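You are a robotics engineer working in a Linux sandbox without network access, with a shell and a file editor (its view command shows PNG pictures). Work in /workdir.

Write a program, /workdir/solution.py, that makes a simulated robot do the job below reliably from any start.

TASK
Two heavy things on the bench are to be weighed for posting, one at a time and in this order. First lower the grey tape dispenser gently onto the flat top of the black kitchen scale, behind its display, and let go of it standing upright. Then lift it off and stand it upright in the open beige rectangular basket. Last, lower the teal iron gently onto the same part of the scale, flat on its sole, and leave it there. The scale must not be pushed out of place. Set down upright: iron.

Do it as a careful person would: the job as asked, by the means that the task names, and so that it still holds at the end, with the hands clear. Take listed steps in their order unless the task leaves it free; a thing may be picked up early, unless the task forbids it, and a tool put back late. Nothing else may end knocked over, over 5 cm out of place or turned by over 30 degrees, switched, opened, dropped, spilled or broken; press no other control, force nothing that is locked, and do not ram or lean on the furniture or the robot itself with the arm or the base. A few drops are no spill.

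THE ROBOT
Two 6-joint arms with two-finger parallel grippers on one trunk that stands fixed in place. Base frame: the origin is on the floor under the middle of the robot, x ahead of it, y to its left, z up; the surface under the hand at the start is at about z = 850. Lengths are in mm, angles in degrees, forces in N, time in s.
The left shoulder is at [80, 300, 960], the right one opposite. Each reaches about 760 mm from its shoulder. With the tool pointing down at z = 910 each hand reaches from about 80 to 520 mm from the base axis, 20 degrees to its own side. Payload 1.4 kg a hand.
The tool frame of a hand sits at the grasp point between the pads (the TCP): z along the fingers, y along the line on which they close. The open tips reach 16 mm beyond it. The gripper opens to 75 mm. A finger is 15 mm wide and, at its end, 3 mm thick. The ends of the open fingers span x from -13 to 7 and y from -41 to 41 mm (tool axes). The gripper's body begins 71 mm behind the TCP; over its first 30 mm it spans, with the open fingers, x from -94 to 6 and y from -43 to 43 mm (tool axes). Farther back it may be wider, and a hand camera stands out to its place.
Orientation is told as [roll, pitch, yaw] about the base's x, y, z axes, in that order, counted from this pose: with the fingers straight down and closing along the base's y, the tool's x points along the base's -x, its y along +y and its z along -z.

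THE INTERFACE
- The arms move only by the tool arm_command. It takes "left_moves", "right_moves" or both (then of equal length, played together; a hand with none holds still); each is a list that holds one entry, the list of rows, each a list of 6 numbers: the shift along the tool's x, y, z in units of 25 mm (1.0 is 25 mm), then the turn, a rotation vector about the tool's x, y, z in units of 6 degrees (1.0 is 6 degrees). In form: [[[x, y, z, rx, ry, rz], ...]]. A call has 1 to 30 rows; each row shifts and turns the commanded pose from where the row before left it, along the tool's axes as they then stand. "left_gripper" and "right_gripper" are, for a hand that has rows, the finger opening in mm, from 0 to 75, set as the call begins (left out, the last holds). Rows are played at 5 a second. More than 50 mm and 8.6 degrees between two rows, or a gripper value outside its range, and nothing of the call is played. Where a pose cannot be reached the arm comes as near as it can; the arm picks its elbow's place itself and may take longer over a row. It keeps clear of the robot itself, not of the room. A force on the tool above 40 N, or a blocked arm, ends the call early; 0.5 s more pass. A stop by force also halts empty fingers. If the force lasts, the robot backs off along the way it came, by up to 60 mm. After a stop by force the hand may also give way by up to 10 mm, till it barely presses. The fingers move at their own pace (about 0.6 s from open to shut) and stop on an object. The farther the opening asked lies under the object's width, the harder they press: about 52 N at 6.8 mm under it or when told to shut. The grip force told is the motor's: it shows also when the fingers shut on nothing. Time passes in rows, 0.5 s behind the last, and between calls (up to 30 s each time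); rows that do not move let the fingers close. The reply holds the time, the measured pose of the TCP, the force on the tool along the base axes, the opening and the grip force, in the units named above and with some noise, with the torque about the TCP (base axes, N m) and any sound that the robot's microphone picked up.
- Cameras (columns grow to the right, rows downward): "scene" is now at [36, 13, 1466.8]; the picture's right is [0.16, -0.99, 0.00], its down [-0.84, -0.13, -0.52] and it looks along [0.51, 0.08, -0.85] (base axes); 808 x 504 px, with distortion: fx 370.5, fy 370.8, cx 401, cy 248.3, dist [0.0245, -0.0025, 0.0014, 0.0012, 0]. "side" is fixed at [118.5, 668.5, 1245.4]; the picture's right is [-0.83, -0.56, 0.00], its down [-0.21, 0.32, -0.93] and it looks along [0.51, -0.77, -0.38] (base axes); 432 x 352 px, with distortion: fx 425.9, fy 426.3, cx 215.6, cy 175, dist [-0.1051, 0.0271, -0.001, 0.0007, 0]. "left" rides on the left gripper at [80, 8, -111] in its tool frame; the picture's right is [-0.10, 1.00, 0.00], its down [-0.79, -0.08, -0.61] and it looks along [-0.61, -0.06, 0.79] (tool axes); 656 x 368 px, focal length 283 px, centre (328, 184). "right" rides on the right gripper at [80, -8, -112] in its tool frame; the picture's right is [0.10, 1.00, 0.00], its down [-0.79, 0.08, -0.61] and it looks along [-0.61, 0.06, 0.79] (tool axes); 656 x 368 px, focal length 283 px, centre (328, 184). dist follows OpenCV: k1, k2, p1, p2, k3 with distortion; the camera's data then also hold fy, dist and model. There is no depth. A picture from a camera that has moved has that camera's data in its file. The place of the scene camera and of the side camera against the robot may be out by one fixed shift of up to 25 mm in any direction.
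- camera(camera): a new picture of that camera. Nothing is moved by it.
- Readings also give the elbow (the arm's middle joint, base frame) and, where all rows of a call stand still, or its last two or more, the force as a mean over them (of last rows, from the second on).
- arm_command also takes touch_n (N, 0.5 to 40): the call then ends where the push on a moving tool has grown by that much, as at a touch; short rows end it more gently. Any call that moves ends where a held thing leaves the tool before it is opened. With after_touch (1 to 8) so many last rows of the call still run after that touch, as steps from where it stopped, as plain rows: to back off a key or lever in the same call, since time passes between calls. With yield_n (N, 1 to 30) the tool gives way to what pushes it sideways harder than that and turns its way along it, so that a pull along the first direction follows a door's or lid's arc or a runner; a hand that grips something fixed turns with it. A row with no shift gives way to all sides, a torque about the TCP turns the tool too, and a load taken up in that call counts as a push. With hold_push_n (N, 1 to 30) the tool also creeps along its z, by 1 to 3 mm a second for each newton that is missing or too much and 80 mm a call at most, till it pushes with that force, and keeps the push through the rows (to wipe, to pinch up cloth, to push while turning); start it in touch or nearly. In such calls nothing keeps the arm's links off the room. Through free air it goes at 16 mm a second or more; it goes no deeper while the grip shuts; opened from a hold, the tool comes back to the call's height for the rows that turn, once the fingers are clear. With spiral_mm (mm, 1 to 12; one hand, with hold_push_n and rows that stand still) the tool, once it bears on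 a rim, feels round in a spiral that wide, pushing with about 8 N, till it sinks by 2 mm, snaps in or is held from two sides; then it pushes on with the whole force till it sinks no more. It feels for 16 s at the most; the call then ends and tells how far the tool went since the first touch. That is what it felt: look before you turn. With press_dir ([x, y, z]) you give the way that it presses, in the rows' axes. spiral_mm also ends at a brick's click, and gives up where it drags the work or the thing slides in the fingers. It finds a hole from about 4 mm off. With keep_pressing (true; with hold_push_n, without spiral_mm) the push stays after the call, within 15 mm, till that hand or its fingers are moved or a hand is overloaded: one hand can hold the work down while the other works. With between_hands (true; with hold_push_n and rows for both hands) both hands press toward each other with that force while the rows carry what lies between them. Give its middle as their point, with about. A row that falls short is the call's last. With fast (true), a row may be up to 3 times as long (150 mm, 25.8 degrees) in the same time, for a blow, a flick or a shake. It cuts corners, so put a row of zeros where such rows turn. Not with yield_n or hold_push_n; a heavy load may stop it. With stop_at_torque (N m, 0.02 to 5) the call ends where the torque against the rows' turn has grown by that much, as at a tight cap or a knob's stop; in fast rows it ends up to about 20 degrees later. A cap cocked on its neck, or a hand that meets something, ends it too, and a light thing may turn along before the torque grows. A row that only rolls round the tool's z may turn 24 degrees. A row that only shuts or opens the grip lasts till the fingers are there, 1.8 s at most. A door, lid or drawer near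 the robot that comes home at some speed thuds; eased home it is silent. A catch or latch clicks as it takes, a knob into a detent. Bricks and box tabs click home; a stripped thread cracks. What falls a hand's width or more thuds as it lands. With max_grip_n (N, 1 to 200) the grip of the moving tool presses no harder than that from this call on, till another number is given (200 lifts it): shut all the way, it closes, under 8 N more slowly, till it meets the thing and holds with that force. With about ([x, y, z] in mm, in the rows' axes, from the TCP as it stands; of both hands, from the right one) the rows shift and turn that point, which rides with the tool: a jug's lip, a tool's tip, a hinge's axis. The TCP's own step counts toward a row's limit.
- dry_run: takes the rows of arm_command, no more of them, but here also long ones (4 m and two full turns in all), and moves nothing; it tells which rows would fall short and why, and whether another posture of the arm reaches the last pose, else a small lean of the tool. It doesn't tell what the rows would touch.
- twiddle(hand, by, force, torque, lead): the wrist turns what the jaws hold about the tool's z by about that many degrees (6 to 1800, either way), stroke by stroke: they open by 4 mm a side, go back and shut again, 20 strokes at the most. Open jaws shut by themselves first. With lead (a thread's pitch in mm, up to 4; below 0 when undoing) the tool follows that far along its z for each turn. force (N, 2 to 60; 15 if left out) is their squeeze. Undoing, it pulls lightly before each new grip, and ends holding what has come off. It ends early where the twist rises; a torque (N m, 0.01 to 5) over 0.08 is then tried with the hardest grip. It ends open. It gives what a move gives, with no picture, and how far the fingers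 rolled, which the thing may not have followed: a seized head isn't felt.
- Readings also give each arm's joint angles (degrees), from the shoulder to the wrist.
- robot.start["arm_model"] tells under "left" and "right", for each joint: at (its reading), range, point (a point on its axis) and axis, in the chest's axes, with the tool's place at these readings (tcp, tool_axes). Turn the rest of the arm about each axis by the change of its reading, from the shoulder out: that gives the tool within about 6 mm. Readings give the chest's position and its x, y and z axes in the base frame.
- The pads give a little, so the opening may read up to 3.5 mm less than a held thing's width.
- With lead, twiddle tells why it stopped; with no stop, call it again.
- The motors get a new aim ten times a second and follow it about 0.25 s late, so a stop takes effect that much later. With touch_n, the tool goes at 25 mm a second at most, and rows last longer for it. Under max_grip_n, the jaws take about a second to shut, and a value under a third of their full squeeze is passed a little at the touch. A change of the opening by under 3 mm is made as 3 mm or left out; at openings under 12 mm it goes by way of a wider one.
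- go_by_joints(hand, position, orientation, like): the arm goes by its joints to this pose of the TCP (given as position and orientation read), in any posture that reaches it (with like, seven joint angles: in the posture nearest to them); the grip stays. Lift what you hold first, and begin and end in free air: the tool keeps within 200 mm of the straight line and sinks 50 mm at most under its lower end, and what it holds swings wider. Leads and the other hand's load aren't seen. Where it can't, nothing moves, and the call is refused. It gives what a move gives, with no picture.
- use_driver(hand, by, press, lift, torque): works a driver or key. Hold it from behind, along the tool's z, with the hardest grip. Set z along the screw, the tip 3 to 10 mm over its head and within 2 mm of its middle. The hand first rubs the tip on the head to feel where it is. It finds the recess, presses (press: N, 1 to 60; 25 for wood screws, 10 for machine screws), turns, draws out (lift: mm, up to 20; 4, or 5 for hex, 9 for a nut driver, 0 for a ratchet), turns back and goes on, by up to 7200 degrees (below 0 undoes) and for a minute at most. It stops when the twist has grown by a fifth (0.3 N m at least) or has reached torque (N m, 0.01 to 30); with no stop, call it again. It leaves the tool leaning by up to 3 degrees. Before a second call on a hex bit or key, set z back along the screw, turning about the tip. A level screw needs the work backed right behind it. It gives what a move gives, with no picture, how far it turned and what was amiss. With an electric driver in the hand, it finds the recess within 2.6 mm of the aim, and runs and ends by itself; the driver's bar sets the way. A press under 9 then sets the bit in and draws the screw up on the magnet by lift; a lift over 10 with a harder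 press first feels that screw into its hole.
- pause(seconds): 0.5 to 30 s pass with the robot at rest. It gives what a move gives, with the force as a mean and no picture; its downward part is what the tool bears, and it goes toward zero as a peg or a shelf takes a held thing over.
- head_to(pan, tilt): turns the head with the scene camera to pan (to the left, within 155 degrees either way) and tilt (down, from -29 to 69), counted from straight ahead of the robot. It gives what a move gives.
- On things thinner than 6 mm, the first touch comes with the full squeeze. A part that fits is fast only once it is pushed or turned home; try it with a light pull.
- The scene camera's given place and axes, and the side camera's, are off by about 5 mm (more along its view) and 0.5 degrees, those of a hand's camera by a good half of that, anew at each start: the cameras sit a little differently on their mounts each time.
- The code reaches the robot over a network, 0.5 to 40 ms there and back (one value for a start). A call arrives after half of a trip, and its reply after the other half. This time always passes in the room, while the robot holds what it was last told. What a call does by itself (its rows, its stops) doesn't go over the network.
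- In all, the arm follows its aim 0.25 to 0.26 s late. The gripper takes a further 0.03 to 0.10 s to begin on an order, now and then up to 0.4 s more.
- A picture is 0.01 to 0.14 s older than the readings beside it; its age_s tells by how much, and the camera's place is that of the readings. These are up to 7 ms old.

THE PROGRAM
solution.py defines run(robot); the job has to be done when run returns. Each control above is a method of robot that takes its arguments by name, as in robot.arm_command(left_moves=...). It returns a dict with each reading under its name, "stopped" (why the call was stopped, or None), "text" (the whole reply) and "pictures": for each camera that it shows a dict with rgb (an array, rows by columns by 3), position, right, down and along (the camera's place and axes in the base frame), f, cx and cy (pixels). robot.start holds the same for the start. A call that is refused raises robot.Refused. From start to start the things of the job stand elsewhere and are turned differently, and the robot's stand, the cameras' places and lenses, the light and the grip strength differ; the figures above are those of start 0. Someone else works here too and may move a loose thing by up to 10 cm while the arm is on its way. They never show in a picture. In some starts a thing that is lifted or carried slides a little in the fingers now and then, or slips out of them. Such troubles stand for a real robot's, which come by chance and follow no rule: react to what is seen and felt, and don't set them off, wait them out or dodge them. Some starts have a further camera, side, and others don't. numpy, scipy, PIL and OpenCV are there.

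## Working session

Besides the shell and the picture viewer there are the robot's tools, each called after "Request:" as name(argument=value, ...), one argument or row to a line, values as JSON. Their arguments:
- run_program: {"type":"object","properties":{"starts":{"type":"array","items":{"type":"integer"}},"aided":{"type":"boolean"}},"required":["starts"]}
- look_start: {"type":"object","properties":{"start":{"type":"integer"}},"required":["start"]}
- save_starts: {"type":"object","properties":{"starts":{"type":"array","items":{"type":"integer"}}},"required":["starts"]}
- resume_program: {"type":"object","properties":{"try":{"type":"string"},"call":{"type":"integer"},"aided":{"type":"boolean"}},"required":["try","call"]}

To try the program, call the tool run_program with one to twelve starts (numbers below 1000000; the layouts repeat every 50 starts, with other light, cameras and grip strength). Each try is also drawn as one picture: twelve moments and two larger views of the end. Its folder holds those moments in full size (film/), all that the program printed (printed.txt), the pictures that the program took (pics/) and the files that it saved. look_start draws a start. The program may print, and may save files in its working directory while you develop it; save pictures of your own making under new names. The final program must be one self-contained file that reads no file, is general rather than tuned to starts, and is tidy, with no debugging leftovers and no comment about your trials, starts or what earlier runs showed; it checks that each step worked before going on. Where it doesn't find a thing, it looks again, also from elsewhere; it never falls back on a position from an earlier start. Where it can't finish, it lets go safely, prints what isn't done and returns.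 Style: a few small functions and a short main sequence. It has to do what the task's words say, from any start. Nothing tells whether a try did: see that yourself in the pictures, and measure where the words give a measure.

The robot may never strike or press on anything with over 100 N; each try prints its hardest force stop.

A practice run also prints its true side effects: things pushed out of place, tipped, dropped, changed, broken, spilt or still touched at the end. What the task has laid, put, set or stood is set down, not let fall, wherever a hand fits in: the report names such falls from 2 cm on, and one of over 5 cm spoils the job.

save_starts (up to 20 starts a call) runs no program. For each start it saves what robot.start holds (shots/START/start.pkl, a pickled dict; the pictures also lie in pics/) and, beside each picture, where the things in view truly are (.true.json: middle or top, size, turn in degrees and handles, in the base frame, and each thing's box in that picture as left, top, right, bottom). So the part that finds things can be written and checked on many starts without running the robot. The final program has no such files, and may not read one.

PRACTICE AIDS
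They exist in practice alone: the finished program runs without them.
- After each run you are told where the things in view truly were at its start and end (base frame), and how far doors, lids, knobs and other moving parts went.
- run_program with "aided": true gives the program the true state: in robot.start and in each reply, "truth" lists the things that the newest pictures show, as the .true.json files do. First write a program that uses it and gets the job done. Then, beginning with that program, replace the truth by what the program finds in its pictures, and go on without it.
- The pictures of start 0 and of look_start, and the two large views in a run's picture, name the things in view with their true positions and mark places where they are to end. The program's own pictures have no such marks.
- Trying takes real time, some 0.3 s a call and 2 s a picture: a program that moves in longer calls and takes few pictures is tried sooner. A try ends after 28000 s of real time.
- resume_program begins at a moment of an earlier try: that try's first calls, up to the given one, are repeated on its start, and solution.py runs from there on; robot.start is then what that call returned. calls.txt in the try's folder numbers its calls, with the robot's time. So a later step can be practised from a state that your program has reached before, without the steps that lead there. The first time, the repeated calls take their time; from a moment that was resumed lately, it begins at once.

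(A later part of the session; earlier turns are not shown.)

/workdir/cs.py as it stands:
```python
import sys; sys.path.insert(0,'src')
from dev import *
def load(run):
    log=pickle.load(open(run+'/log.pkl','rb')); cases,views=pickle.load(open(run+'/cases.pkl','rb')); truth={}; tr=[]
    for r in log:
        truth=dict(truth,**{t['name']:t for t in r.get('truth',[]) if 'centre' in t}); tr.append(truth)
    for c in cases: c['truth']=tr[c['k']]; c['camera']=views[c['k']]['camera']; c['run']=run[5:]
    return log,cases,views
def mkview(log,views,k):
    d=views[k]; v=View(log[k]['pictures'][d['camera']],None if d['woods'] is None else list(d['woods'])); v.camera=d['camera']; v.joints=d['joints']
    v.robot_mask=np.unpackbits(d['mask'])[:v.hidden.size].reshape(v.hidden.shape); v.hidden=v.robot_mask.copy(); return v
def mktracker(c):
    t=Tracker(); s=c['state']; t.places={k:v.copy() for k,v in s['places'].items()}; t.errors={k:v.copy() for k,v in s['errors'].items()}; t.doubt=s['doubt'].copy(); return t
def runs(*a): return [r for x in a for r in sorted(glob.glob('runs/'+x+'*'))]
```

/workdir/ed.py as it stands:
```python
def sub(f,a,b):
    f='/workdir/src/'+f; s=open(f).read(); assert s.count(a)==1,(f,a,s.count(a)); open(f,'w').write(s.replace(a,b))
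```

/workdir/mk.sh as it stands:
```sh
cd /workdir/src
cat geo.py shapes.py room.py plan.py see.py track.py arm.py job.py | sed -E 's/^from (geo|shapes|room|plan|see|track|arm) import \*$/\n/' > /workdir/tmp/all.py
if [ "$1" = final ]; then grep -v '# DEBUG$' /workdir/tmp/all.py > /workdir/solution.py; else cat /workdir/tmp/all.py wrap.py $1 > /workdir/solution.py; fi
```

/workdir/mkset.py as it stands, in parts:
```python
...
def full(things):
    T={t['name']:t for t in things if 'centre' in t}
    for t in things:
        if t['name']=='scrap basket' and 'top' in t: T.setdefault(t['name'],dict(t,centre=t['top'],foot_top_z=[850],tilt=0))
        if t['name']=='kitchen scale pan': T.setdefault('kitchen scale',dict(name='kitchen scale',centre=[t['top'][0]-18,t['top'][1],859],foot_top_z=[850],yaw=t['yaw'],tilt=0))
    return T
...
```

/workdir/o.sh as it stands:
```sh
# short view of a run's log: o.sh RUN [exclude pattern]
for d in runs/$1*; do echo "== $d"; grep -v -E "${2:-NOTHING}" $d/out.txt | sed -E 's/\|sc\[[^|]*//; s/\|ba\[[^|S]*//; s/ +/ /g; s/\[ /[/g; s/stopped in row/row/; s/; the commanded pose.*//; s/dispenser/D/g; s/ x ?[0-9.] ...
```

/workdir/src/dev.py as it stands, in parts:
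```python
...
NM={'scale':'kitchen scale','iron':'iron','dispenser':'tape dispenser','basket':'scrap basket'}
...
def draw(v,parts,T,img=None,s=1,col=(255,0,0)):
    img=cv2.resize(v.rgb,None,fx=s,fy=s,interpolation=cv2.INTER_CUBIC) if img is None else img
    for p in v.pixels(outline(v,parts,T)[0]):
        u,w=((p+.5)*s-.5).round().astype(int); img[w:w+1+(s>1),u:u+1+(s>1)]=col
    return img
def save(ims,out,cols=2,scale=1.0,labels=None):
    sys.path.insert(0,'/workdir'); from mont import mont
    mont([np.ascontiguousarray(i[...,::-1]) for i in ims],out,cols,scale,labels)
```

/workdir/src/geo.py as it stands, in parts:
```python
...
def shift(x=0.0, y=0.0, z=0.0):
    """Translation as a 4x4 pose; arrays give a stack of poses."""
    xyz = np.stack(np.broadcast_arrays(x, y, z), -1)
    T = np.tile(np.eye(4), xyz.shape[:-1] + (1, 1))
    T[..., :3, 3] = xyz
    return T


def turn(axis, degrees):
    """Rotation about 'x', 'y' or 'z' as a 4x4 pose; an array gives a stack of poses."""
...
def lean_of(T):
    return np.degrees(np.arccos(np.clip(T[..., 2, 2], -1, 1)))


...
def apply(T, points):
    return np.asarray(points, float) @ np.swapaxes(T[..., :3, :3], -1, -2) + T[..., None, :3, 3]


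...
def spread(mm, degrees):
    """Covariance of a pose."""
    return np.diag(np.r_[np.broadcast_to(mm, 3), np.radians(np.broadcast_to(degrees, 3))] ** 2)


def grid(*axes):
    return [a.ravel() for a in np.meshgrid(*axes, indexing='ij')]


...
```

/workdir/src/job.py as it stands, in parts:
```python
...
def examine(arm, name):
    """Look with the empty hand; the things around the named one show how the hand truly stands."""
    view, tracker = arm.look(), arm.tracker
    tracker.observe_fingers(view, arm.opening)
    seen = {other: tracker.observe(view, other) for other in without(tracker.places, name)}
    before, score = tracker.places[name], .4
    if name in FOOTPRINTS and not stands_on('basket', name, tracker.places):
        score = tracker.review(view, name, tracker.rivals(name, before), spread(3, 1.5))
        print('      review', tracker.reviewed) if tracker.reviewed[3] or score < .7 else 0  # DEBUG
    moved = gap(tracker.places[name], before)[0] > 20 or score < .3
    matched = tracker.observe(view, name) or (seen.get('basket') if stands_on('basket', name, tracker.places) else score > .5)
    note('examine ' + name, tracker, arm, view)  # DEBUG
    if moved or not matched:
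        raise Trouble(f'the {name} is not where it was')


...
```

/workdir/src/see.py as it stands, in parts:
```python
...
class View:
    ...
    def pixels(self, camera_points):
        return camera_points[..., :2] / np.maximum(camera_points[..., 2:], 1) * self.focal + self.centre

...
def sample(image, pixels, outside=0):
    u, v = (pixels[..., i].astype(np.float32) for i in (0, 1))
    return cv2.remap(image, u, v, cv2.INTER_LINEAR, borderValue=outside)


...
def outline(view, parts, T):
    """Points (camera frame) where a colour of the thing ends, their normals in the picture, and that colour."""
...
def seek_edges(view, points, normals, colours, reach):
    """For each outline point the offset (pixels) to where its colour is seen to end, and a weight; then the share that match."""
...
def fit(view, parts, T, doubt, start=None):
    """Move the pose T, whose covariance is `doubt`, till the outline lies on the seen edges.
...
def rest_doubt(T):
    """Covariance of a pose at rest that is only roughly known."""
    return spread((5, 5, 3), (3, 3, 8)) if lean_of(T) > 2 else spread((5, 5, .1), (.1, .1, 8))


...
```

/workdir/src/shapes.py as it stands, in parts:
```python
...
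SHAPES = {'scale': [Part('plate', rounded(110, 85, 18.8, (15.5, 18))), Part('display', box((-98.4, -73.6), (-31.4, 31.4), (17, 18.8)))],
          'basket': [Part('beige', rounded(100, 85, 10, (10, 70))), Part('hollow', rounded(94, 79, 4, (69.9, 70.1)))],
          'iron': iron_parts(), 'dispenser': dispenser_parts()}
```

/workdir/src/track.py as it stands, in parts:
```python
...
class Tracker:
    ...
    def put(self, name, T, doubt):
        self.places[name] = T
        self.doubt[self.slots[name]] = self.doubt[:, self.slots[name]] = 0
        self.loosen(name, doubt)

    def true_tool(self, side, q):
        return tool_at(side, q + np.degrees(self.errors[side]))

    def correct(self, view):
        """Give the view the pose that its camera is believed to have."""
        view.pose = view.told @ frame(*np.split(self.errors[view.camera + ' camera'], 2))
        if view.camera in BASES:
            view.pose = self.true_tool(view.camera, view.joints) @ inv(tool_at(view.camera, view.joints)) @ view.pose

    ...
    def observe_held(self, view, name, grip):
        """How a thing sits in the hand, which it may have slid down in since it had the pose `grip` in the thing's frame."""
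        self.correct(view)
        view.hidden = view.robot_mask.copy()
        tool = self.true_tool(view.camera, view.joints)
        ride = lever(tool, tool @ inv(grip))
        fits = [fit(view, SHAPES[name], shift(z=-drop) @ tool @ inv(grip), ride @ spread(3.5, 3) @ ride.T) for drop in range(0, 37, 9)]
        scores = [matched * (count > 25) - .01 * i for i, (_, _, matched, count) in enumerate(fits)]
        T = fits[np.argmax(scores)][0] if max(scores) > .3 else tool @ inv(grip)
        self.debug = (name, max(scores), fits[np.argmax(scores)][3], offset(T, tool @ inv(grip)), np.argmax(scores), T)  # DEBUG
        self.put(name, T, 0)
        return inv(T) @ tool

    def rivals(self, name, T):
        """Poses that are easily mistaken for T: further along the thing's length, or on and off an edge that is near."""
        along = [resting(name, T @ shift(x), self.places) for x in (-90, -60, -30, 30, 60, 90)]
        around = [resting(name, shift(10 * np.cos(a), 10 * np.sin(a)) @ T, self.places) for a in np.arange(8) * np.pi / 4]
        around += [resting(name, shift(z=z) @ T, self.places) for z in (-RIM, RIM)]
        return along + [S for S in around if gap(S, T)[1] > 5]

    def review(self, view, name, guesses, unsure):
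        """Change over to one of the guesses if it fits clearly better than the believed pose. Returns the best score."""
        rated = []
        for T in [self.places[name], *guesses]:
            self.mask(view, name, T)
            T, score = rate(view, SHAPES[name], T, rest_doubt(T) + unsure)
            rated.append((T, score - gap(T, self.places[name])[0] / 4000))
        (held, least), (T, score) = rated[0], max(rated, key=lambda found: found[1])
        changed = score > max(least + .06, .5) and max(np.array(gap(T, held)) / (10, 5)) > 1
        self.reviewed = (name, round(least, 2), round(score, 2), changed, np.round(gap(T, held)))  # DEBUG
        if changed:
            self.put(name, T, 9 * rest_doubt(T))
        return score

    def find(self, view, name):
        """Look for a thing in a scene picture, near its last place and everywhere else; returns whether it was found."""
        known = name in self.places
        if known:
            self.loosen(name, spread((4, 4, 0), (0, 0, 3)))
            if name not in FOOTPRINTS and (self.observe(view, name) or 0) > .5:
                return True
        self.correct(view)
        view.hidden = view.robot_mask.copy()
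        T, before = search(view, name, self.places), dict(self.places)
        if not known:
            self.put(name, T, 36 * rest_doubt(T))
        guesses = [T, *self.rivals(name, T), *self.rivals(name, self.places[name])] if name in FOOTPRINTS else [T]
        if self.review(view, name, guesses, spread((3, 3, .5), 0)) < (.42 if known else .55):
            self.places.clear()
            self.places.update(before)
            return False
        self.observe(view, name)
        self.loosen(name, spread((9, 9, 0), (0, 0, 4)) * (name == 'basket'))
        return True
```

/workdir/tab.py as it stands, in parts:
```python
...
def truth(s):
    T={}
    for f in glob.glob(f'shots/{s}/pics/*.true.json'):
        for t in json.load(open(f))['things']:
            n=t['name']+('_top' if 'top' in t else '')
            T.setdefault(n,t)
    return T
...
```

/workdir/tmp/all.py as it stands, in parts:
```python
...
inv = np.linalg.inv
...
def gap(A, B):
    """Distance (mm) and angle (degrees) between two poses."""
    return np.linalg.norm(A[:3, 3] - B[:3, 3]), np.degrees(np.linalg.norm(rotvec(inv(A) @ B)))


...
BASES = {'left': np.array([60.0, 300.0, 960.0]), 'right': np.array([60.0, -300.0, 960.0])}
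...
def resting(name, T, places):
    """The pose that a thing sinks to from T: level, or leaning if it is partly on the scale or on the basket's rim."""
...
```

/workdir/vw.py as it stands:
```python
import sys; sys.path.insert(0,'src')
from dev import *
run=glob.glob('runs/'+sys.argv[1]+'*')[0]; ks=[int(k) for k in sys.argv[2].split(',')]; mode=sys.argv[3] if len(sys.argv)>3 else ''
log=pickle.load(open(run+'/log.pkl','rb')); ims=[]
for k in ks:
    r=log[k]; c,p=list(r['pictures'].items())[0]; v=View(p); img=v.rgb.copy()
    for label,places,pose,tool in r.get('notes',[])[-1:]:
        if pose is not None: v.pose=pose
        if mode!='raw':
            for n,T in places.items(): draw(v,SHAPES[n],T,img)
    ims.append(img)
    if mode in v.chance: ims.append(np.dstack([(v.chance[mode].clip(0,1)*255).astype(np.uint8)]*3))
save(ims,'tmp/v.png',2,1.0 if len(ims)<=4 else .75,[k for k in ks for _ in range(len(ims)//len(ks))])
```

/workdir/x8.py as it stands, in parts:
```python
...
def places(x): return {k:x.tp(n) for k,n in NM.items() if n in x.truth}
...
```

```bash
cd /workdir && export OMP_NUM_THREADS=1 OPENBLAS_NUM_THREADS=1 && sh o.sh 037_start50 | sed -n 2,9p; sh o.sh 037_start59 | sed -n 2,9p; python3 - <<'EOF'
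import pickle,numpy as np
np.set_printoptions(precision=0,suppress=True)
for run,ev in pickle.load(open('tmp/a.pkl','rb')):
    for e in ev:
        if e[1]=='held' and e[2]=='dispenser' and (abs(e[7]-e[8])>3.5 or abs(e[6][2])>5 or e[5][0]<.34): print(run,e[0],e[3],f'm{e[5][0]:.2f}',e[6],e[7],round(e[8]))
EOF
python3 vw.py 037_start50 11 >/dev/null; cp tmp/v.png tmp/v1.png; python3 vw.py 037_start59 11; cp tmp/v.png tmp/v2.png; python3 vw.py 038_start61 63; cp tmp/v.png tmp/v3.png;  python3 vw.py 038_start61 50; python3 - <<'EOF'
import cv2,numpy as np
I=[cv2.imread(f'/workdir/tmp/{n}.png')[:368,:656] for n in ('v1','v2','v3','v')]
cv2.imwrite('/workdir/tmp/v.png',np.vstack([np.hstack(I[:2]),np.hstack(I[2:])]))
EOF
```

```text
 8 18.8 survey |ir[17 10 0]-1 |di[19 20 0]-0
PLAN left D ['scale', 'basket'] 0.2 [10 0 23] 40 spot [18 0] 110
 review ('D', 1.05, 1.19, np.True_, array([15., 2]))
 11 36.4 examine D m0.42 n241 |di[5 -12 -4]-2 z850 t0
Trouble: the D is not where it was.
 12 38.6 relaxed off[0 0 0] [-0 -0 0]
 18 53.5 survey |ir[1 -14 0]-1 |di[6 -6 -4]-1
PLAN left D ['scale', 'basket'] 0.2 [10 0 23] 40 spot [18 0] 110
 8 19.0 survey |ir[-4 7 0]1 |di[-5 19 0]0
PLAN left D ['scale', 'basket'] 0.23 [10 0 23] 40 spot [18 0] 90
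 review ('D', 0.85, 1.12, np.True_, array([21., 3]))
 11 36.6 examine D m0.40 n237 |di[-4 -14 -5]1 z850 t0
Trouble: the D is not where it was.
 12 38.8 relaxed off[0 0 0] [0 -0 -0]
 19 56.4 survey |ir[-1 -4 0]1 |di[-3 7 0]0
PLAN left D ['scale', 'basket'] 0.18 [10 0 23] 40 spot [18 0] 95
037_start55 18 None m0.46 [-0.  3. -2. -1.] 0 5
037_start55 42 None m0.43 [ 0.  3. -1. -0.] 8 3
037_start55 45 None m0.48 [-0.  3. -2. -0.] 5 1
037_start55 47 scale m0.48 [ 2.  1.  0. -0.] 5 1
037_start55 73 scale m0.32 [ 2.  3. -1. -0.] 0 1
037_start55 103 scale m0.28 [ 1.  3. -5. -1.] 0 1
037_start55 111 scale m0.27 [ 1.  5. -5.  0.] 0 1
038_start57 233 basket m0.50 [6. 1. 6. 1.] 12 10
038_start57 235 basket m0.49 [5. 0. 6. 1.] 12 11
038_start61 63 basket m0.39 [  2.  -1. -10.   1.] 22 12
038_start61 65 basket m0.42 [  2.  -1. -10.   0.] 22 12
038_start61 68 basket m0.42 [  1.  -1. -10.  -0.] 18 8
038_start61 70 scale m0.40 [-4. -0. -9. -0.] 10 0
038_start61 116 basket m0.53 [-0.  2.  6.  2.] 9 9
038_start63 16 None m0.30 [ 1.  4.  0. -0.] 0 0
038_start64 26 None m0.31 [-3.  4.  1.  0.] 0 0
038_start64 85 basket m0.32 [ 2.  3. -2.  1.] 15 11Traceback (most recent call last):
  File "/workdir/vw.py", line 6, in <module>
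    r=log[k]; c,p=list(r['pictures'].items())[0]; v=View(p); img=v.rgb.copy()
                  ~~~~~~~~~~~~~~~~~~~~~~~~~~~^^^
IndexError: list index out of range
```

```bash
cd /workdir && export OMP_NUM_THREADS=1 OPENBLAS_NUM_THREADS=1 && python3 vw.py 038_start61 49; python3 - <<'EOF'
import cv2,numpy as np
I=[cv2.imread(f'/workdir/tmp/{n}.png')[:368,:656] for n in ('v1','v2','v3','v')]
cv2.imwrite('/workdir/tmp/v.png',np.vstack([np.hstack(I[:2]),np.hstack(I[2:])]))
EOF
sh o.sh 038_start61 | sed -n 15,28p
```

```text
 35 89.7 examine basket m0.56 n150 
 37 92.1 examine basket m0.55 n191 
PLAN left D ['basket'] 0.41 [8 0 25] 47 spot [-12 -0] 0
 39 96.9 examine D m0.71 n244 |di[8 -10 0]-1 z868 t0
 41 100.4 examine D m0.42 n271 |di[8 -10 0]-1 z868 t0
 45 107.8 held D m0.40 n280 w58 grip[9.7 0.2 24.6] rot[0.3 -0.1 -0.2] seen ba0.4 ir0.0 |di[7 -10 -1]0 z868 t0
 48 112.4 held D m0.47 n278 w58 grip[9.7 0.1 24.8] rot[-0.1 -0.1 -0.1] seen ba0.4 ir0.0 |di[6 -9 1]-0 z895 t1
 62 124.2 over off[-0.2 2.1 -2.9] [0.2 0.5 0.5]
 63 124.2 held D m0.19 n298 w58 grip[9.7 0.1 24.8] rot[0 -0 0] seen ba0.0 |di[17 -11 36]0 z906 t22
Trouble: the basket is not where it was.
 65 124.2 held D m0.19 n297 w58 grip[9.7 0.1 24.8] rot[0 0 -0] seen ba0.0 |di[17 -10 36]0 z906 t22
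 68 128.9 held D m0.22 n298 w58 grip[12.9 -0.2 44 ] rot[2.3 2.6 -0.2] seen ba0.3 |di[17 -9 13]1 z909 t18
 69 135.0 over off[0.1 0.6 -1.8] [0.2 -0 -0.1]
 70 135.0 held D m0.27 n297 w58 grip[12.9 0 43.7] rot[0.2 0.2 0.2] seen ba0.5 ir0.0 |di[5 -9 3]1 z892 t10Traceback (most recent call last):
  File "/workdir/vw.py", line 6, in <module>
    r=log[k]; c,p=list(r['pictures'].items())[0]; v=View(p); img=v.rgb.copy()
                  ~~~~~~~~~~~~~~~~~~~~~~~~~~~^^^
IndexError: list index out of range
```

```bash
cd /workdir && export OMP_NUM_THREADS=1 OPENBLAS_NUM_THREADS=1 && python3 vw.py 038_start61 48; python3 - <<'EOF'
import cv2,numpy as np
I=[cv2.imread(f'/workdir/tmp/{n}.png')[:368,:656] for n in ('v1','v2','v3','v')]
cv2.imwrite('/workdir/tmp/v.png',np.vstack([np.hstack(I[:2]),np.hstack(I[2:])]))
EOF
```

```text
(no output)
```

View /workdir/tmp/v.png

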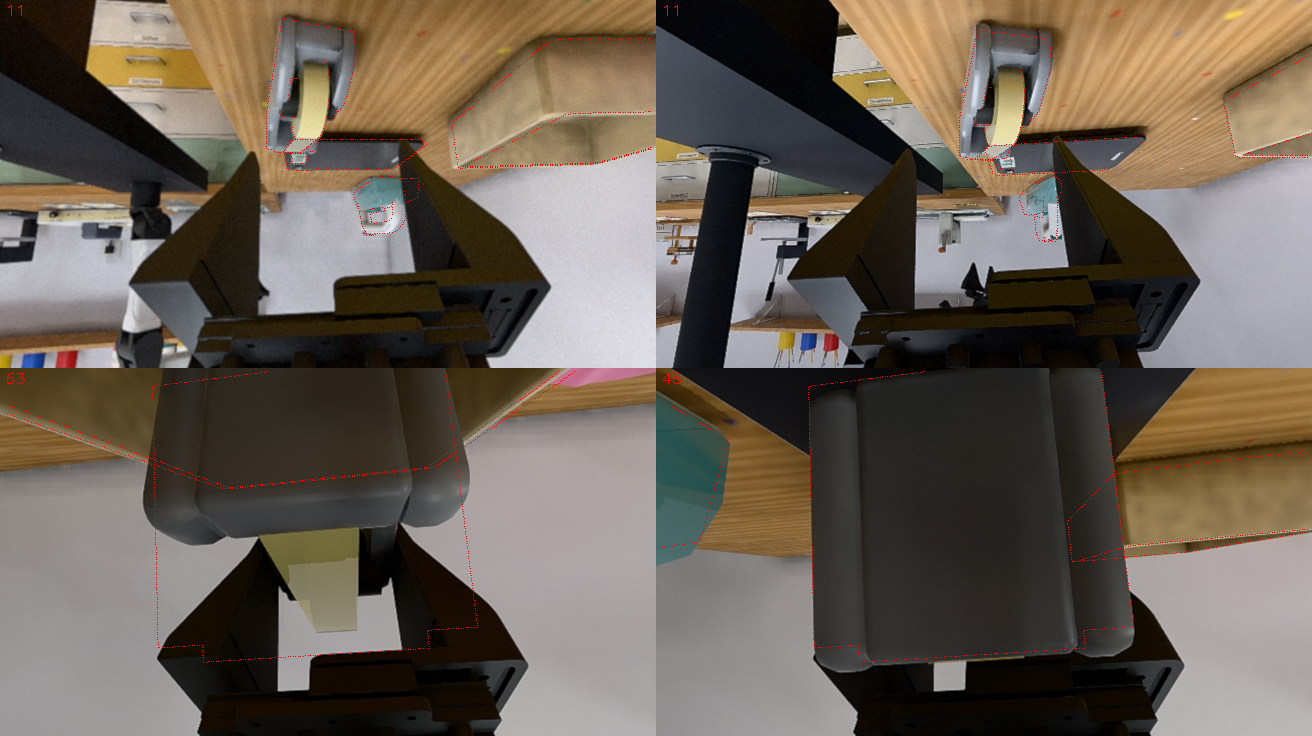

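```bash
cd /workdir && export OMP_NUM_THREADS=1 OPENBLAS_NUM_THREADS=1 && python3 - <<'EOF'
from ed import sub
sub('track.py',"def review(self, view, name, guesses, unsure):","def review(self, view, name, guesses):")
sub('track.py',"""        rated = []
        for T in""","""        unsure, slack = (spread(4, 1.5), 25) if view.camera in BASES else (spread((3, 3, .5), 0), 10)
        rated = []
        for T in""")
sub('track.py',"gap(T, held)) / (10, 5)) > 1","gap(T, held)) / (slack, 5)) > 1")
sub('track.py',"            self.put(name, T, 9 * rest_doubt(T))","            self.put(name, resting(name, T, self.places) if view.camera in BASES else T, 9 * rest_doubt(T))")
sub('track.py',"self.review(view, name, guesses, spread((3, 3, .5), 0))","self.review(view, name, guesses)")
sub('job.py',"tracker.rivals(name, before), spread(3, 1.5))","tracker.rivals(name, before))")
sub('track.py',"""        fits = [fit(view, SHAPES[name], shift(z=-drop) @ tool @ inv(grip), ride @ spread(3.5, 3) @ ride.T) for drop in range(0, 37, 9)]
        scores = [matched * (count > 25) - .01 * i for i, (_, _, matched, count) in enumerate(fits)]
""","""        drop, pitch = grid(range(0, 37, 9), (0, -10, 10))
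        fits = [fit(view, SHAPES[name], T, ride @ spread(3.5, 3) @ ride.T) for T in shift(z=-drop) @ tool @ turn('y', pitch) @ inv(grip)]
        scores = [matched * (count > 25) for _, _, matched, count in fits] - drop / 700 - abs(pitch) / 300
""")
EOF
cat > e4.py <<'EOF'
# in-hand fits against truth (tilt, and height with the bias of the first look at it taken off)
from cs import *
from multiprocessing import Pool
def job(run):
    log,cases,views=load(run); out=[]
    for c in cases:
        if c['meth']!='observe_held' or c['k']>330: continue
        v=mkview(log,views,c['k']); t=mktracker(c); g=t.observe_held(v,'dispenser',c['rest'][0]); T=t.places['dispenser']; d=c['truth'][NM['dispenser']]
        out.append((run[5:],c['k'],t.debug[1],t.debug[4],(T@shift(z=36))[2,3]-d['centre'][2],lean_of(T),d['tilt'],g[:3,3],v.rgb.mean()))
    return out
if __name__=='__main__':
    with Pool(2) as P: R=[x for o in P.map(job,runs('037','038'),1) for x in o]
    for r in R:
        if abs(r[5]-r[6])>3.5 or abs(r[4])>5 or r[2]<.35 or r[3]: print(r[0],r[1],f'm{r[2]:.2f} hyp{r[3]} dz{r[4]:.0f} lean {r[5]:.0f}/{r[6]}',r[7])
    print(len(R),np.percentile([abs(r[5]-r[6]) for r in R],[50,90,99]),np.percentile([r[4] for r in R],[1,10,50,90,99]))
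EOF
time python3 e4.py
```

```text
037_start50 73 m0.59 hyp2 dz-2 lean 5/9 [22.5  0.5 32.6]
037_start52 21 m0.76 hyp0 dz5 lean 6/7 [ 2.9 -0.1 32. ]
037_start52 66 m0.62 hyp0 dz5 lean 6/4 [14.6  1.1 33.4]
037_start55 18 m0.46 hyp0 dz-1 lean 5/0 [11.1 -0.3 22.6]
037_start55 42 m0.43 hyp0 dz1 lean 3/8 [11.4 -0.4 22.4]
037_start55 45 m0.48 hyp0 dz-1 lean 1/5 [10.8 -0.6 22.9]
037_start55 47 m0.48 hyp0 dz2 lean 1/5 [11.2 -0.8 22.7]
037_start55 73 m0.36 hyp2 dz-4 lean 6/0 [38.3 -0.3 66.6]
037_start55 103 m0.28 hyp0 dz-3 lean 1/0 [34.1  0.3 67. ]
037_start55 111 m0.27 hyp0 dz-3 lean 1/0 [34.1  0.3 67. ]
037_start58 22 m0.74 hyp2 dz-1 lean 4/1 [ 8.   0.1 26.8]
037_start58 47 m0.60 hyp2 dz1 lean 3/1 [39.5 -0.2 64.6]
037_start59 34 m0.50 hyp0 dz7 lean 3/2 [ 9.7 -1.  22.7]
037_start59 69 m0.39 hyp0 dz6 lean 0/0 [22.8 -0.3 29.4]
038_start53 18 m0.47 hyp3 dz0 lean 1/0 [ 3.5  0.3 20.9]
038_start53 23 m0.40 hyp8 dz-10 lean 11/1 [ 2.4  2.6 32.5]
038_start53 49 m0.56 hyp3 dz-1 lean 1/0 [ 8.1 -0.2 29.3]
038_start53 52 m0.46 hyp3 dz-4 lean 3/1 [ 8.6  0.1 33.5]
038_start53 64 m0.46 hyp3 dz1 lean 9/10 [ 8.1  0.  29.4]
038_start57 74 m0.52 hyp0 dz7 lean 9/11 [37.9  0.2 65.1]
038_start57 76 m0.51 hyp0 dz7 lean 10/11 [37.5  0.2 65.3]
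038_start57 83 m0.62 hyp0 dz8 lean 2/3 [37.1  0.1 65.4]
038_start57 154 m0.51 hyp0 dz6 lean 10/11 [37.2  0.1 65.3]
038_start57 156 m0.50 hyp0 dz7 lean 10/11 [36.8  0.1 65.5]
038_start57 161 m0.59 hyp3 dz3 lean 4/5 [35.8  0.  66.1]
038_start57 233 m0.50 hyp0 dz8 lean 10/12 [37.5  0.1 68.8]
038_start57 235 m0.49 hyp0 dz8 lean 11/12 [36.9  0.1 69. ]
038_start57 241 m0.58 hyp0 dz9 lean 5/5 [36.4  0.1 69. ]
038_start57 313 m0.53 hyp0 dz6 lean 9/9 [37.5  0.2 65.2]
038_start61 63 m0.39 hyp1 dz2 lean 22/22 [11.4  0.1 30.5]
038_start61 65 m0.39 hyp1 dz2 lean 22/22 [11.4  0.1 30.5]
038_start61 68 m0.39 hyp6 dz-10 lean 9/18 [12.9 -0.1 44. ]
038_start61 70 m0.42 hyp0 dz-8 lean 0/10 [12.9  0.1 43.7]
038_start61 116 m0.57 hyp1 dz-0 lean 10/9 [ 9.3 -2.7 25.4]
038_start61 118 m0.65 hyp3 dz1 lean 1/1 [ 9.4 -2.7 26.2]
038_start61 262 m0.64 hyp3 dz2 lean 10/10 [ 9.1  1.1 26. ]
038_start61 267 m0.62 hyp1 dz1 lean 10/8 [ 9.3  0.6 26. ]
038_start61 269 m0.70 hyp1 dz1 lean 1/1 [ 9.4  0.5 26.1]
038_start63 16 m0.30 hyp0 dz0 lean 0/0 [15.  -0.1 26.7]
038_start63 209 m0.57 hyp1 dz1 lean 6/5 [19.9 -0.4 26.7]
038_start63 267 m0.54 hyp3 dz-2 lean 2/5 [20. -0. 30.]
038_start64 26 m0.31 hyp0 dz1 lean 0/0 [13.9 -0.3 24.8]
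038_start64 29 m0.35 hyp0 dz3 lean 0/0 [13.6 -0.2 24.9]
038_start64 68 m0.47 hyp3 dz1 lean 3/1 [21.4 -0.4 31.1]
038_start64 85 m0.32 hyp0 dz-3 lean 11/15 [21.3 -0.4 31.7]
038_start65 21 m0.70 hyp3 dz1 lean 0/2 [ 2.7  0.4 21.2]
038_start65 42 m0.42 hyp5 dz-12 lean 14/0 [14.1 -1.2 33.1]
038_start65 48 m0.70 hyp1 dz5 lean 2/1 [ 9.7 -0.4 23.9]
038_start67 64 m0.66 hyp0 dz5 lean 0/0 [35.5 -0.2 64. ]
038_start67 152 m0.60 hyp3 dz2 lean 10/12 [36.6 -0.3 64. ]
038_start67 177 m0.66 hyp3 dz3 lean 1/2 [37.3 -0.4 63.8]
038_start67 222 m0.64 hyp0 dz6 lean 1/1 [34.2 -0.1 64.1]
038_start68 17 m0.37 hyp2 dz-3 lean 7/0 [ 8.2 -0.6 26. ]
038_start68 35 m0.39 hyp2 dz-3 lean 6/0 [ 9.5 -0.6 23.7]
038_start68 38 m0.42 hyp2 dz-2 lean 5/2 [ 9.2 -0.3 23.8]
038_start68 76 m0.57 hyp0 dz5 lean 1/1 [38.1 -0.1 62.6]
038_start69 17 m0.67 hyp1 dz1 lean 1/0 [11.6 -0.1 19. ]
038_start69 20 m0.63 hyp1 dz3 lean 2/0 [11.5  0.  19. ]
038_start69 70 m0.59 hyp0 dz5 lean 10/10 [14.5  0.2 26.8]
202 [0.7 2.7 9.7] [-9.6 -0.9  1.6  4.7  7.9]
real	3m2.152s
user	5m50.792s
sys	0m0.725s
```

```bash
cd /workdir && export OMP_NUM_THREADS=1 OPENBLAS_NUM_THREADS=1 && cat > q8.py <<'EOF'
# in-hand pictures: the pose carried over (blue) and the fit (green good / red weak)
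from cs import *
ims=[]; labs=[]
for a in sys.argv[1:]:
    run,k=a.split(':'); k=int(k); log,cases,views=load(runs(run)[0])
    c=[c for c in cases if c['k']==k and c['meth']=='observe_held'][0]; v=mkview(log,views,k); t=mktracker(c); g=c['rest'][0]
    t.observe_held(v,'dispenser',g); T0=t.true_tool(v.camera,v.joints)@inv(g); T=t.places['dispenser']
    img=(255*(v.rgb/255.)**.6).astype(np.uint8); draw(v,SHAPES['dispenser'],T0,img,1,(0,0,255))
    pts,nor,col=outline(v,SHAPES['dispenser'],T); off,w,_=seek_edges(v,pts,nor,col,1.5)
    for p,o,ww in zip(v.pixels(pts),off,w):
        u,x=p.round().astype(int); img[x:x+2,u:u+2]=(0,255,0) if ww>.3 and abs(o)<1.5 else (255,0,0)
    ims.append(img[:,80:580]); labs.append(a)
save(ims,'tmp/v.png',3,1.0,labs)
EOF
python3 q8.py 038_start53:23 038_start65:42 038_start68:17 037_start55:18 037_start55:73 038_start61:70 038_start64:26 037_start58:22 037_start55:103
```

```text
(no output)
```

View /workdir/tmp/v.png

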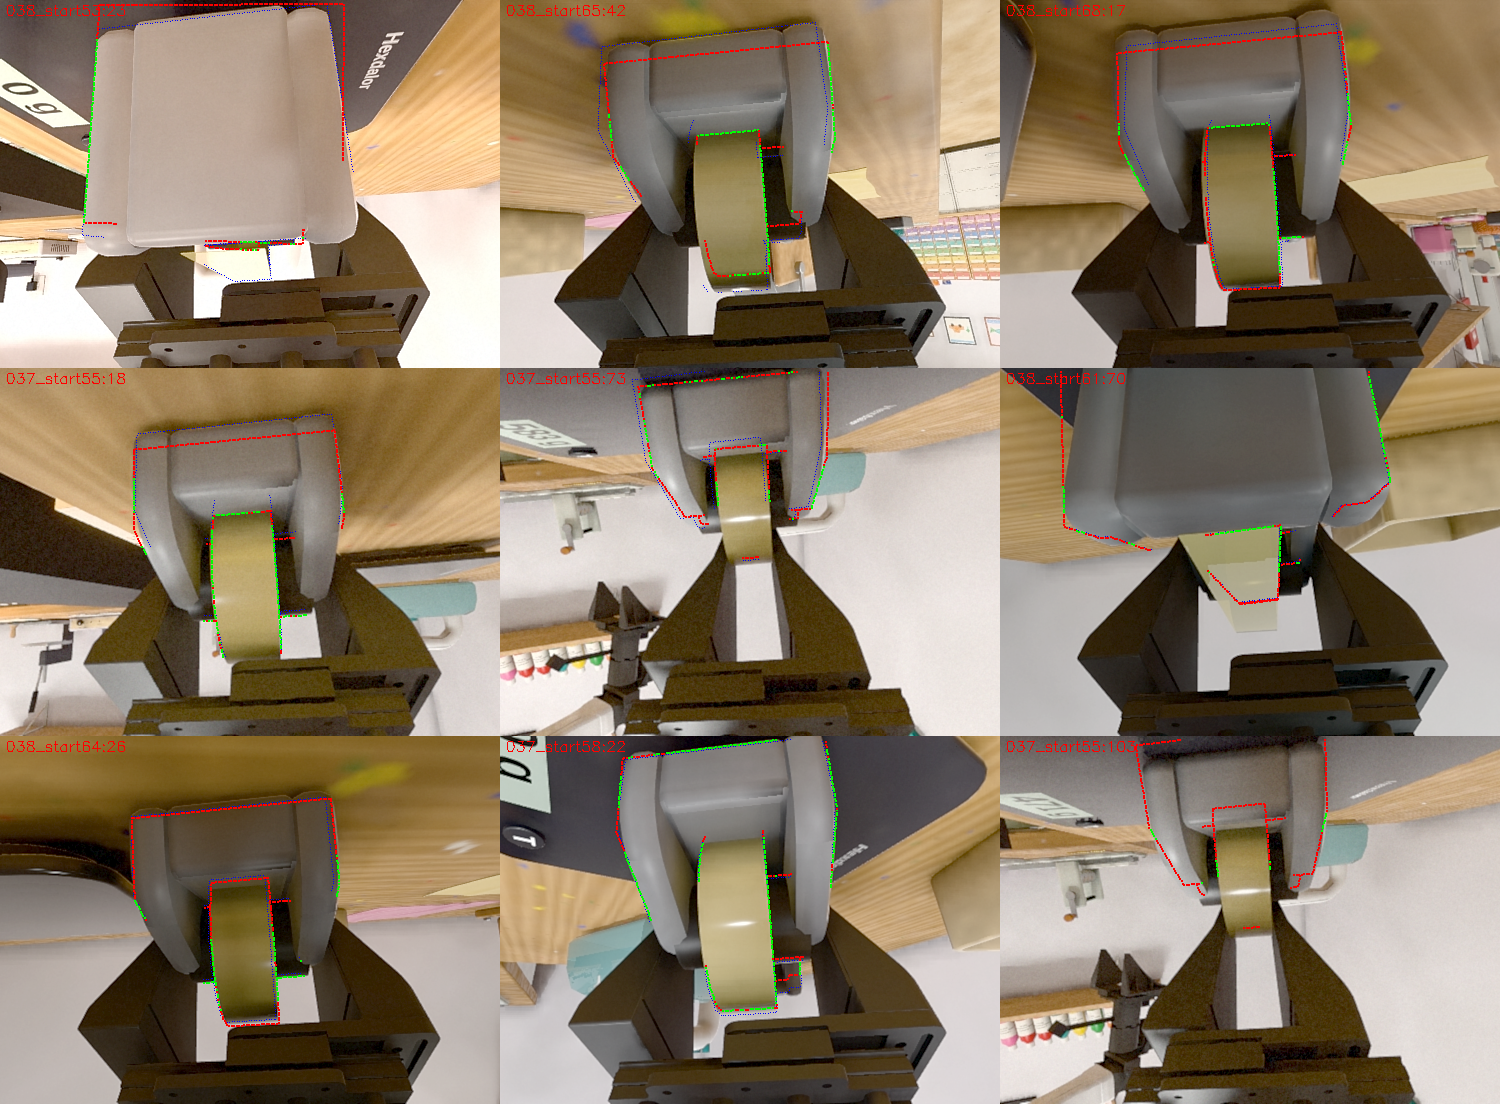

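```bash
cd /workdir && export OMP_NUM_THREADS=1 OPENBLAS_NUM_THREADS=1 && cat > e5.py <<'EOF'
# differential in-hand tracking against truth
from cs import *
from multiprocessing import Pool
def depths(view,parts,T,pixels):
    camera = inv(T) @ view.pose
    rays = view.rays(pixels) @ camera[:3, :3].T
    depth = np.full(len(rays), np.inf)
    for i, part in enumerate(parts):
        slope = rays @ part.planes[:, :3].T
        t = -(part.planes @ camera[:, 3]) / np.where(slope == 0, 1e-9, slope)
        enter, leave = np.where(slope < 0, t, 0).max(1), np.where(slope >= 0, t, np.inf).min(1)
        hit = (enter < leave) & (enter > 0) & (enter < depth)
        depth[hit] = enter[hit]
    return depth
def grain(view,blur):
    gy,gx=np.gradient(cv2.GaussianBlur(view.log,(0,0),1),axis=(0,1))
    field=np.dstack([(gx**2-gy**2).sum(2),(2*gx*gy).sum(2)])/((gx**2+gy**2).sum(2,keepdims=True)+EPS**2)
    return cv2.GaussianBlur(np.float32(field*(view.robot_mask==0)[...,None]),(0,0),blur)
EPS=.015
def marks(view,name,T,tool):
    g=grain(view,1); v,u=np.nonzero(np.linalg.norm(g,axis=2)>.4); px=np.c_[u,v][::max(1,len(u)//6000)].astype(float); d=depths(view,SHAPES[name],T,px); ok=np.isfinite(d)
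    px,d=px[ok],d[ok]; i=np.linspace(0,len(d)-1,min(500,len(d))).astype(int); px,d=px[i],d[i]
    return apply(inv(tool)@view.pose,view.rays(px)*d[:,None]),g[px[:,1].astype(int),px[:,0].astype(int)]
def slid(view,tool,points,dirs):
    best=np.zeros(3); down=tool[:3,:3].T@[0,0,-1]; along=np.cross(down,[0,1,0])
    for blur,axes in ((4,(np.arange(-6,6.1,2),np.arange(0,37,1.5),np.arange(-18,18.1,1.5))),(1.5,(np.arange(-2,2.1,.5),np.arange(-2,2.1,.5),np.arange(-2,2.1,.4)))):
        H=np.array(grid(*axes)).T+best; M=shift(*(H[:,:1]*along+H[:,1:2]*down).T)@turn('y',H[:,2])
        px=view.pixels(apply(inv(view.pose)@tool@M,points)); g=grain(view,blur); s=(sample(g,px)*dirs).sum((1,2))/(dirs**2).sum()
        s=s-(abs(H[:,0])+abs(H[:,1])/2+abs(H[:,2])/2)/PEN
        best=H[s.argmax()]
    return M[s.argmax()],best,s.max()
PEN=600
def job(run):
    log=pickle.load(open(run+'/log.pkl','rb')); cases,views=pickle.load(open(run+'/cases.pkl','rb')); out=[]; truth={}; ref=None; first={}
    for c in cases: first.setdefault(c['k'],c)
    for k,r in enumerate(log[:340]):
        truth.update({t['name']:t for t in r.get('truth',[]) if 'centre' in t})
        if k and 0 in (r['call'][1].get('left_gripper'),r['call'][1].get('right_gripper')): ref=None
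        for label,places,pose,tool in r.get('notes',[]):
            if not label.startswith('held') or k not in first: continue
            name=label.split()[1]; c=first[k]; v=mkview(log,views,k); t=mktracker(c); t.correct(v); tool=t.true_tool(v.camera,v.joints); d=truth[NM[name]]
            if ref is None:
                T0=resting(name,c['state']['places'][name],c['state']['places']); ref=marks(v,name,T0,tool); rel=inv(tool)@T0; continue
            M,h,s=slid(v,tool,*ref); T=tool@M@rel
            out.append((run[5:],k,name,len(ref[0]),s,h,(T@shift(z=36 if name=='dispenser' else 76))[2,3]-d['centre'][2],lean_of(T),d['tilt'],lean_of(tool@rel),lean_of(places[name]),(tool@rel@shift(z=36 if name=='dispenser' else 76))[2,3]-d['centre'][2]))
    return out
if __name__=='__main__':
    with Pool(2) as P: R=[x for o in P.map(job,runs('037','038'),1) for x in o]
    for r in R:
        if abs(r[7]-r[8])>2.5 or abs(r[6])>5 or r[4]<.4 or abs(r[5]).max()>2.5: print(r[0][4:],r[1],r[2][:4],f'n{r[3]} s{r[4]:.2f} {r[5]} dz{r[6]:.0f}({r[11]:.0f}) lean {r[7]:.0f}/{r[8]} ({r[9]:.0f}, old {r[10]:.0f})')
    for n in ('dispenser','iron'):
        Q=[r for r in R if r[2]==n]; print(n,len(Q),'tilt',*[np.percentile([abs(r[i]-r[8]) for r in Q],[50,90,100]) for i in (7,9,10)],'dz',*[np.percentile([r[i] for r in Q],[0,10,50,90,100]) for i in (6,11)])
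EOF
time python3 e5.py
```

```text
start50 133 iron n500 s0.83 [ 0.  0. -0.] dz6(6) lean 1/2 (1, old 2)
start52 21 disp n500 s0.58 [ 1.   9.5 -5. ] dz5(15) lean 6/7 (1, old 6)
start52 66 disp n500 s0.68 [-0.5  8.5  3.1] dz3(12) lean 5/4 (8, old 4)
start52 150 iron n500 s0.55 [ 3.5 -1.5 -3.8] dz9(8) lean 4/2 (0, old 0)
start54 136 iron n500 s0.78 [ 0.  0. -0.] dz5(5) lean 1/2 (1, old 2)
start55 159 iron n500 s0.88 [-0.5  0.  -0.4] dz5(6) lean 3/3 (3, old 3)
start55 172 iron n500 s0.52 [-1.   2.5 -4.9] dz0(4) lean 4/6 (1, old 3)
start58 110 iron n500 s0.85 [ 3.5  1.  -1.9] dz2(3) lean 2/3 (1, old 0)
start58 139 iron n500 s0.77 [ 5.5 -0.5 -2.6] dz7(6) lean 3/4 (1, old 1)
start59 34 disp n500 s0.76 [ 0.  0. -0.] dz6(6) lean 3/2 (3, old 2)
start59 133 iron n500 s0.75 [ 0.  -0.5 -0. ] dz7(7) lean 2/2 (2, old 2)
start60 129 iron n500 s0.79 [ 3.5  1.  -3. ] dz3(3) lean 2/3 (1, old 1)
start60 144 iron n500 s0.64 [ 3.5  0.5 -3.5] dz4(3) lean 3/5 (1, old 1)
start57 74 disp n500 s0.65 [-0.5  0.   0.4] dz7(8) lean 12/11 (12, old 9)
start57 76 disp n500 s0.66 [0.  0.  0.4] dz7(7) lean 12/11 (12, old 10)
start57 83 disp n500 s0.68 [0.  0.  0.8] dz8(8) lean 3/3 (4, old 2)
start57 98 disp n500 s0.84 [0.  0.5 3.4] dz1(3) lean 2/2 (3, old 3)
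start57 154 disp n500 s0.65 [ 0.  0. -0.] dz7(7) lean 12/11 (12, old 10)
start57 156 disp n500 s0.66 [ 0.  0. -0.] dz7(7) lean 12/11 (12, old 10)
start57 233 disp n500 s0.58 [ 0.  -0.5 -0. ] dz8(8) lean 13/12 (13, old 10)
start57 235 disp n500 s0.59 [ 0.  -0.5  0.4] dz8(7) lean 13/12 (14, old 11)
start57 241 disp n500 s0.60 [ 0.  -0.5 -0. ] dz9(8) lean 7/5 (7, old 5)
start57 313 disp n500 s0.62 [-0.5 -1.   0.8] dz8(8) lean 12/9 (13, old 9)
start61 63 disp n500 s0.40 [ -2.5  -2.  -12.5] dz11(11) lean 22/22 (10, old 10)
start61 65 disp n500 s0.40 [ -2.5  -2.  -12.5] dz11(12) lean 22/22 (10, old 10)
start61 68 disp n500 s0.41 [ -2.5  -2.  -12.5] dz10(11) lean 18/18 (5, old 9)
start61 70 disp n500 s0.44 [ -2.   -2.  -12.1] dz13(13) lean 10/10 (4, old 0)
start61 118 disp n500 s0.68 [-1.   1.  -4.2] dz3(4) lean 1/1 (4, old 1)
start64 31 disp n500 s0.62 [-1.   3.   0.7] dz3(6) lean 1/1 (2, old 0)
start68 41 disp n500 s0.56 [-3.   3.5  2. ] dz-1(2) lean 0/4 (2, old 2)
start68 142 iron n434 s0.83 [ 8.  2. -5.] dz4(4) lean 5/6 (1, old 1)
start68 154 iron n434 s0.76 [ 1.5 -2.  -1.9] dz4(2) lean 2/8 (0, old 0)
start69 142 iron n500 s0.53 [-0.5  1.  -0.7] dz6(7) lean 1/1 (0, old 1)
dispenser 151 tilt [0.4 1.3 3.5] [ 0.4  1.3 12.7] [ 0.6  2.3 12. ] dz [-2.6 -0.8  1.5  4.5 12.7] [-3.6 -1.1  1.6  6.3 15.2]
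iron 24 tilt [0.5 1.7 6.1] [0.7 5.  7.7] [0.5 3.5 7.5] dz [0.1 1.5 4.  6.9 8.9] [0.5 1.7 3.5 6.7 8.1]
real	0m36.337s
user	1m4.964s
sys	0m4.649s
```

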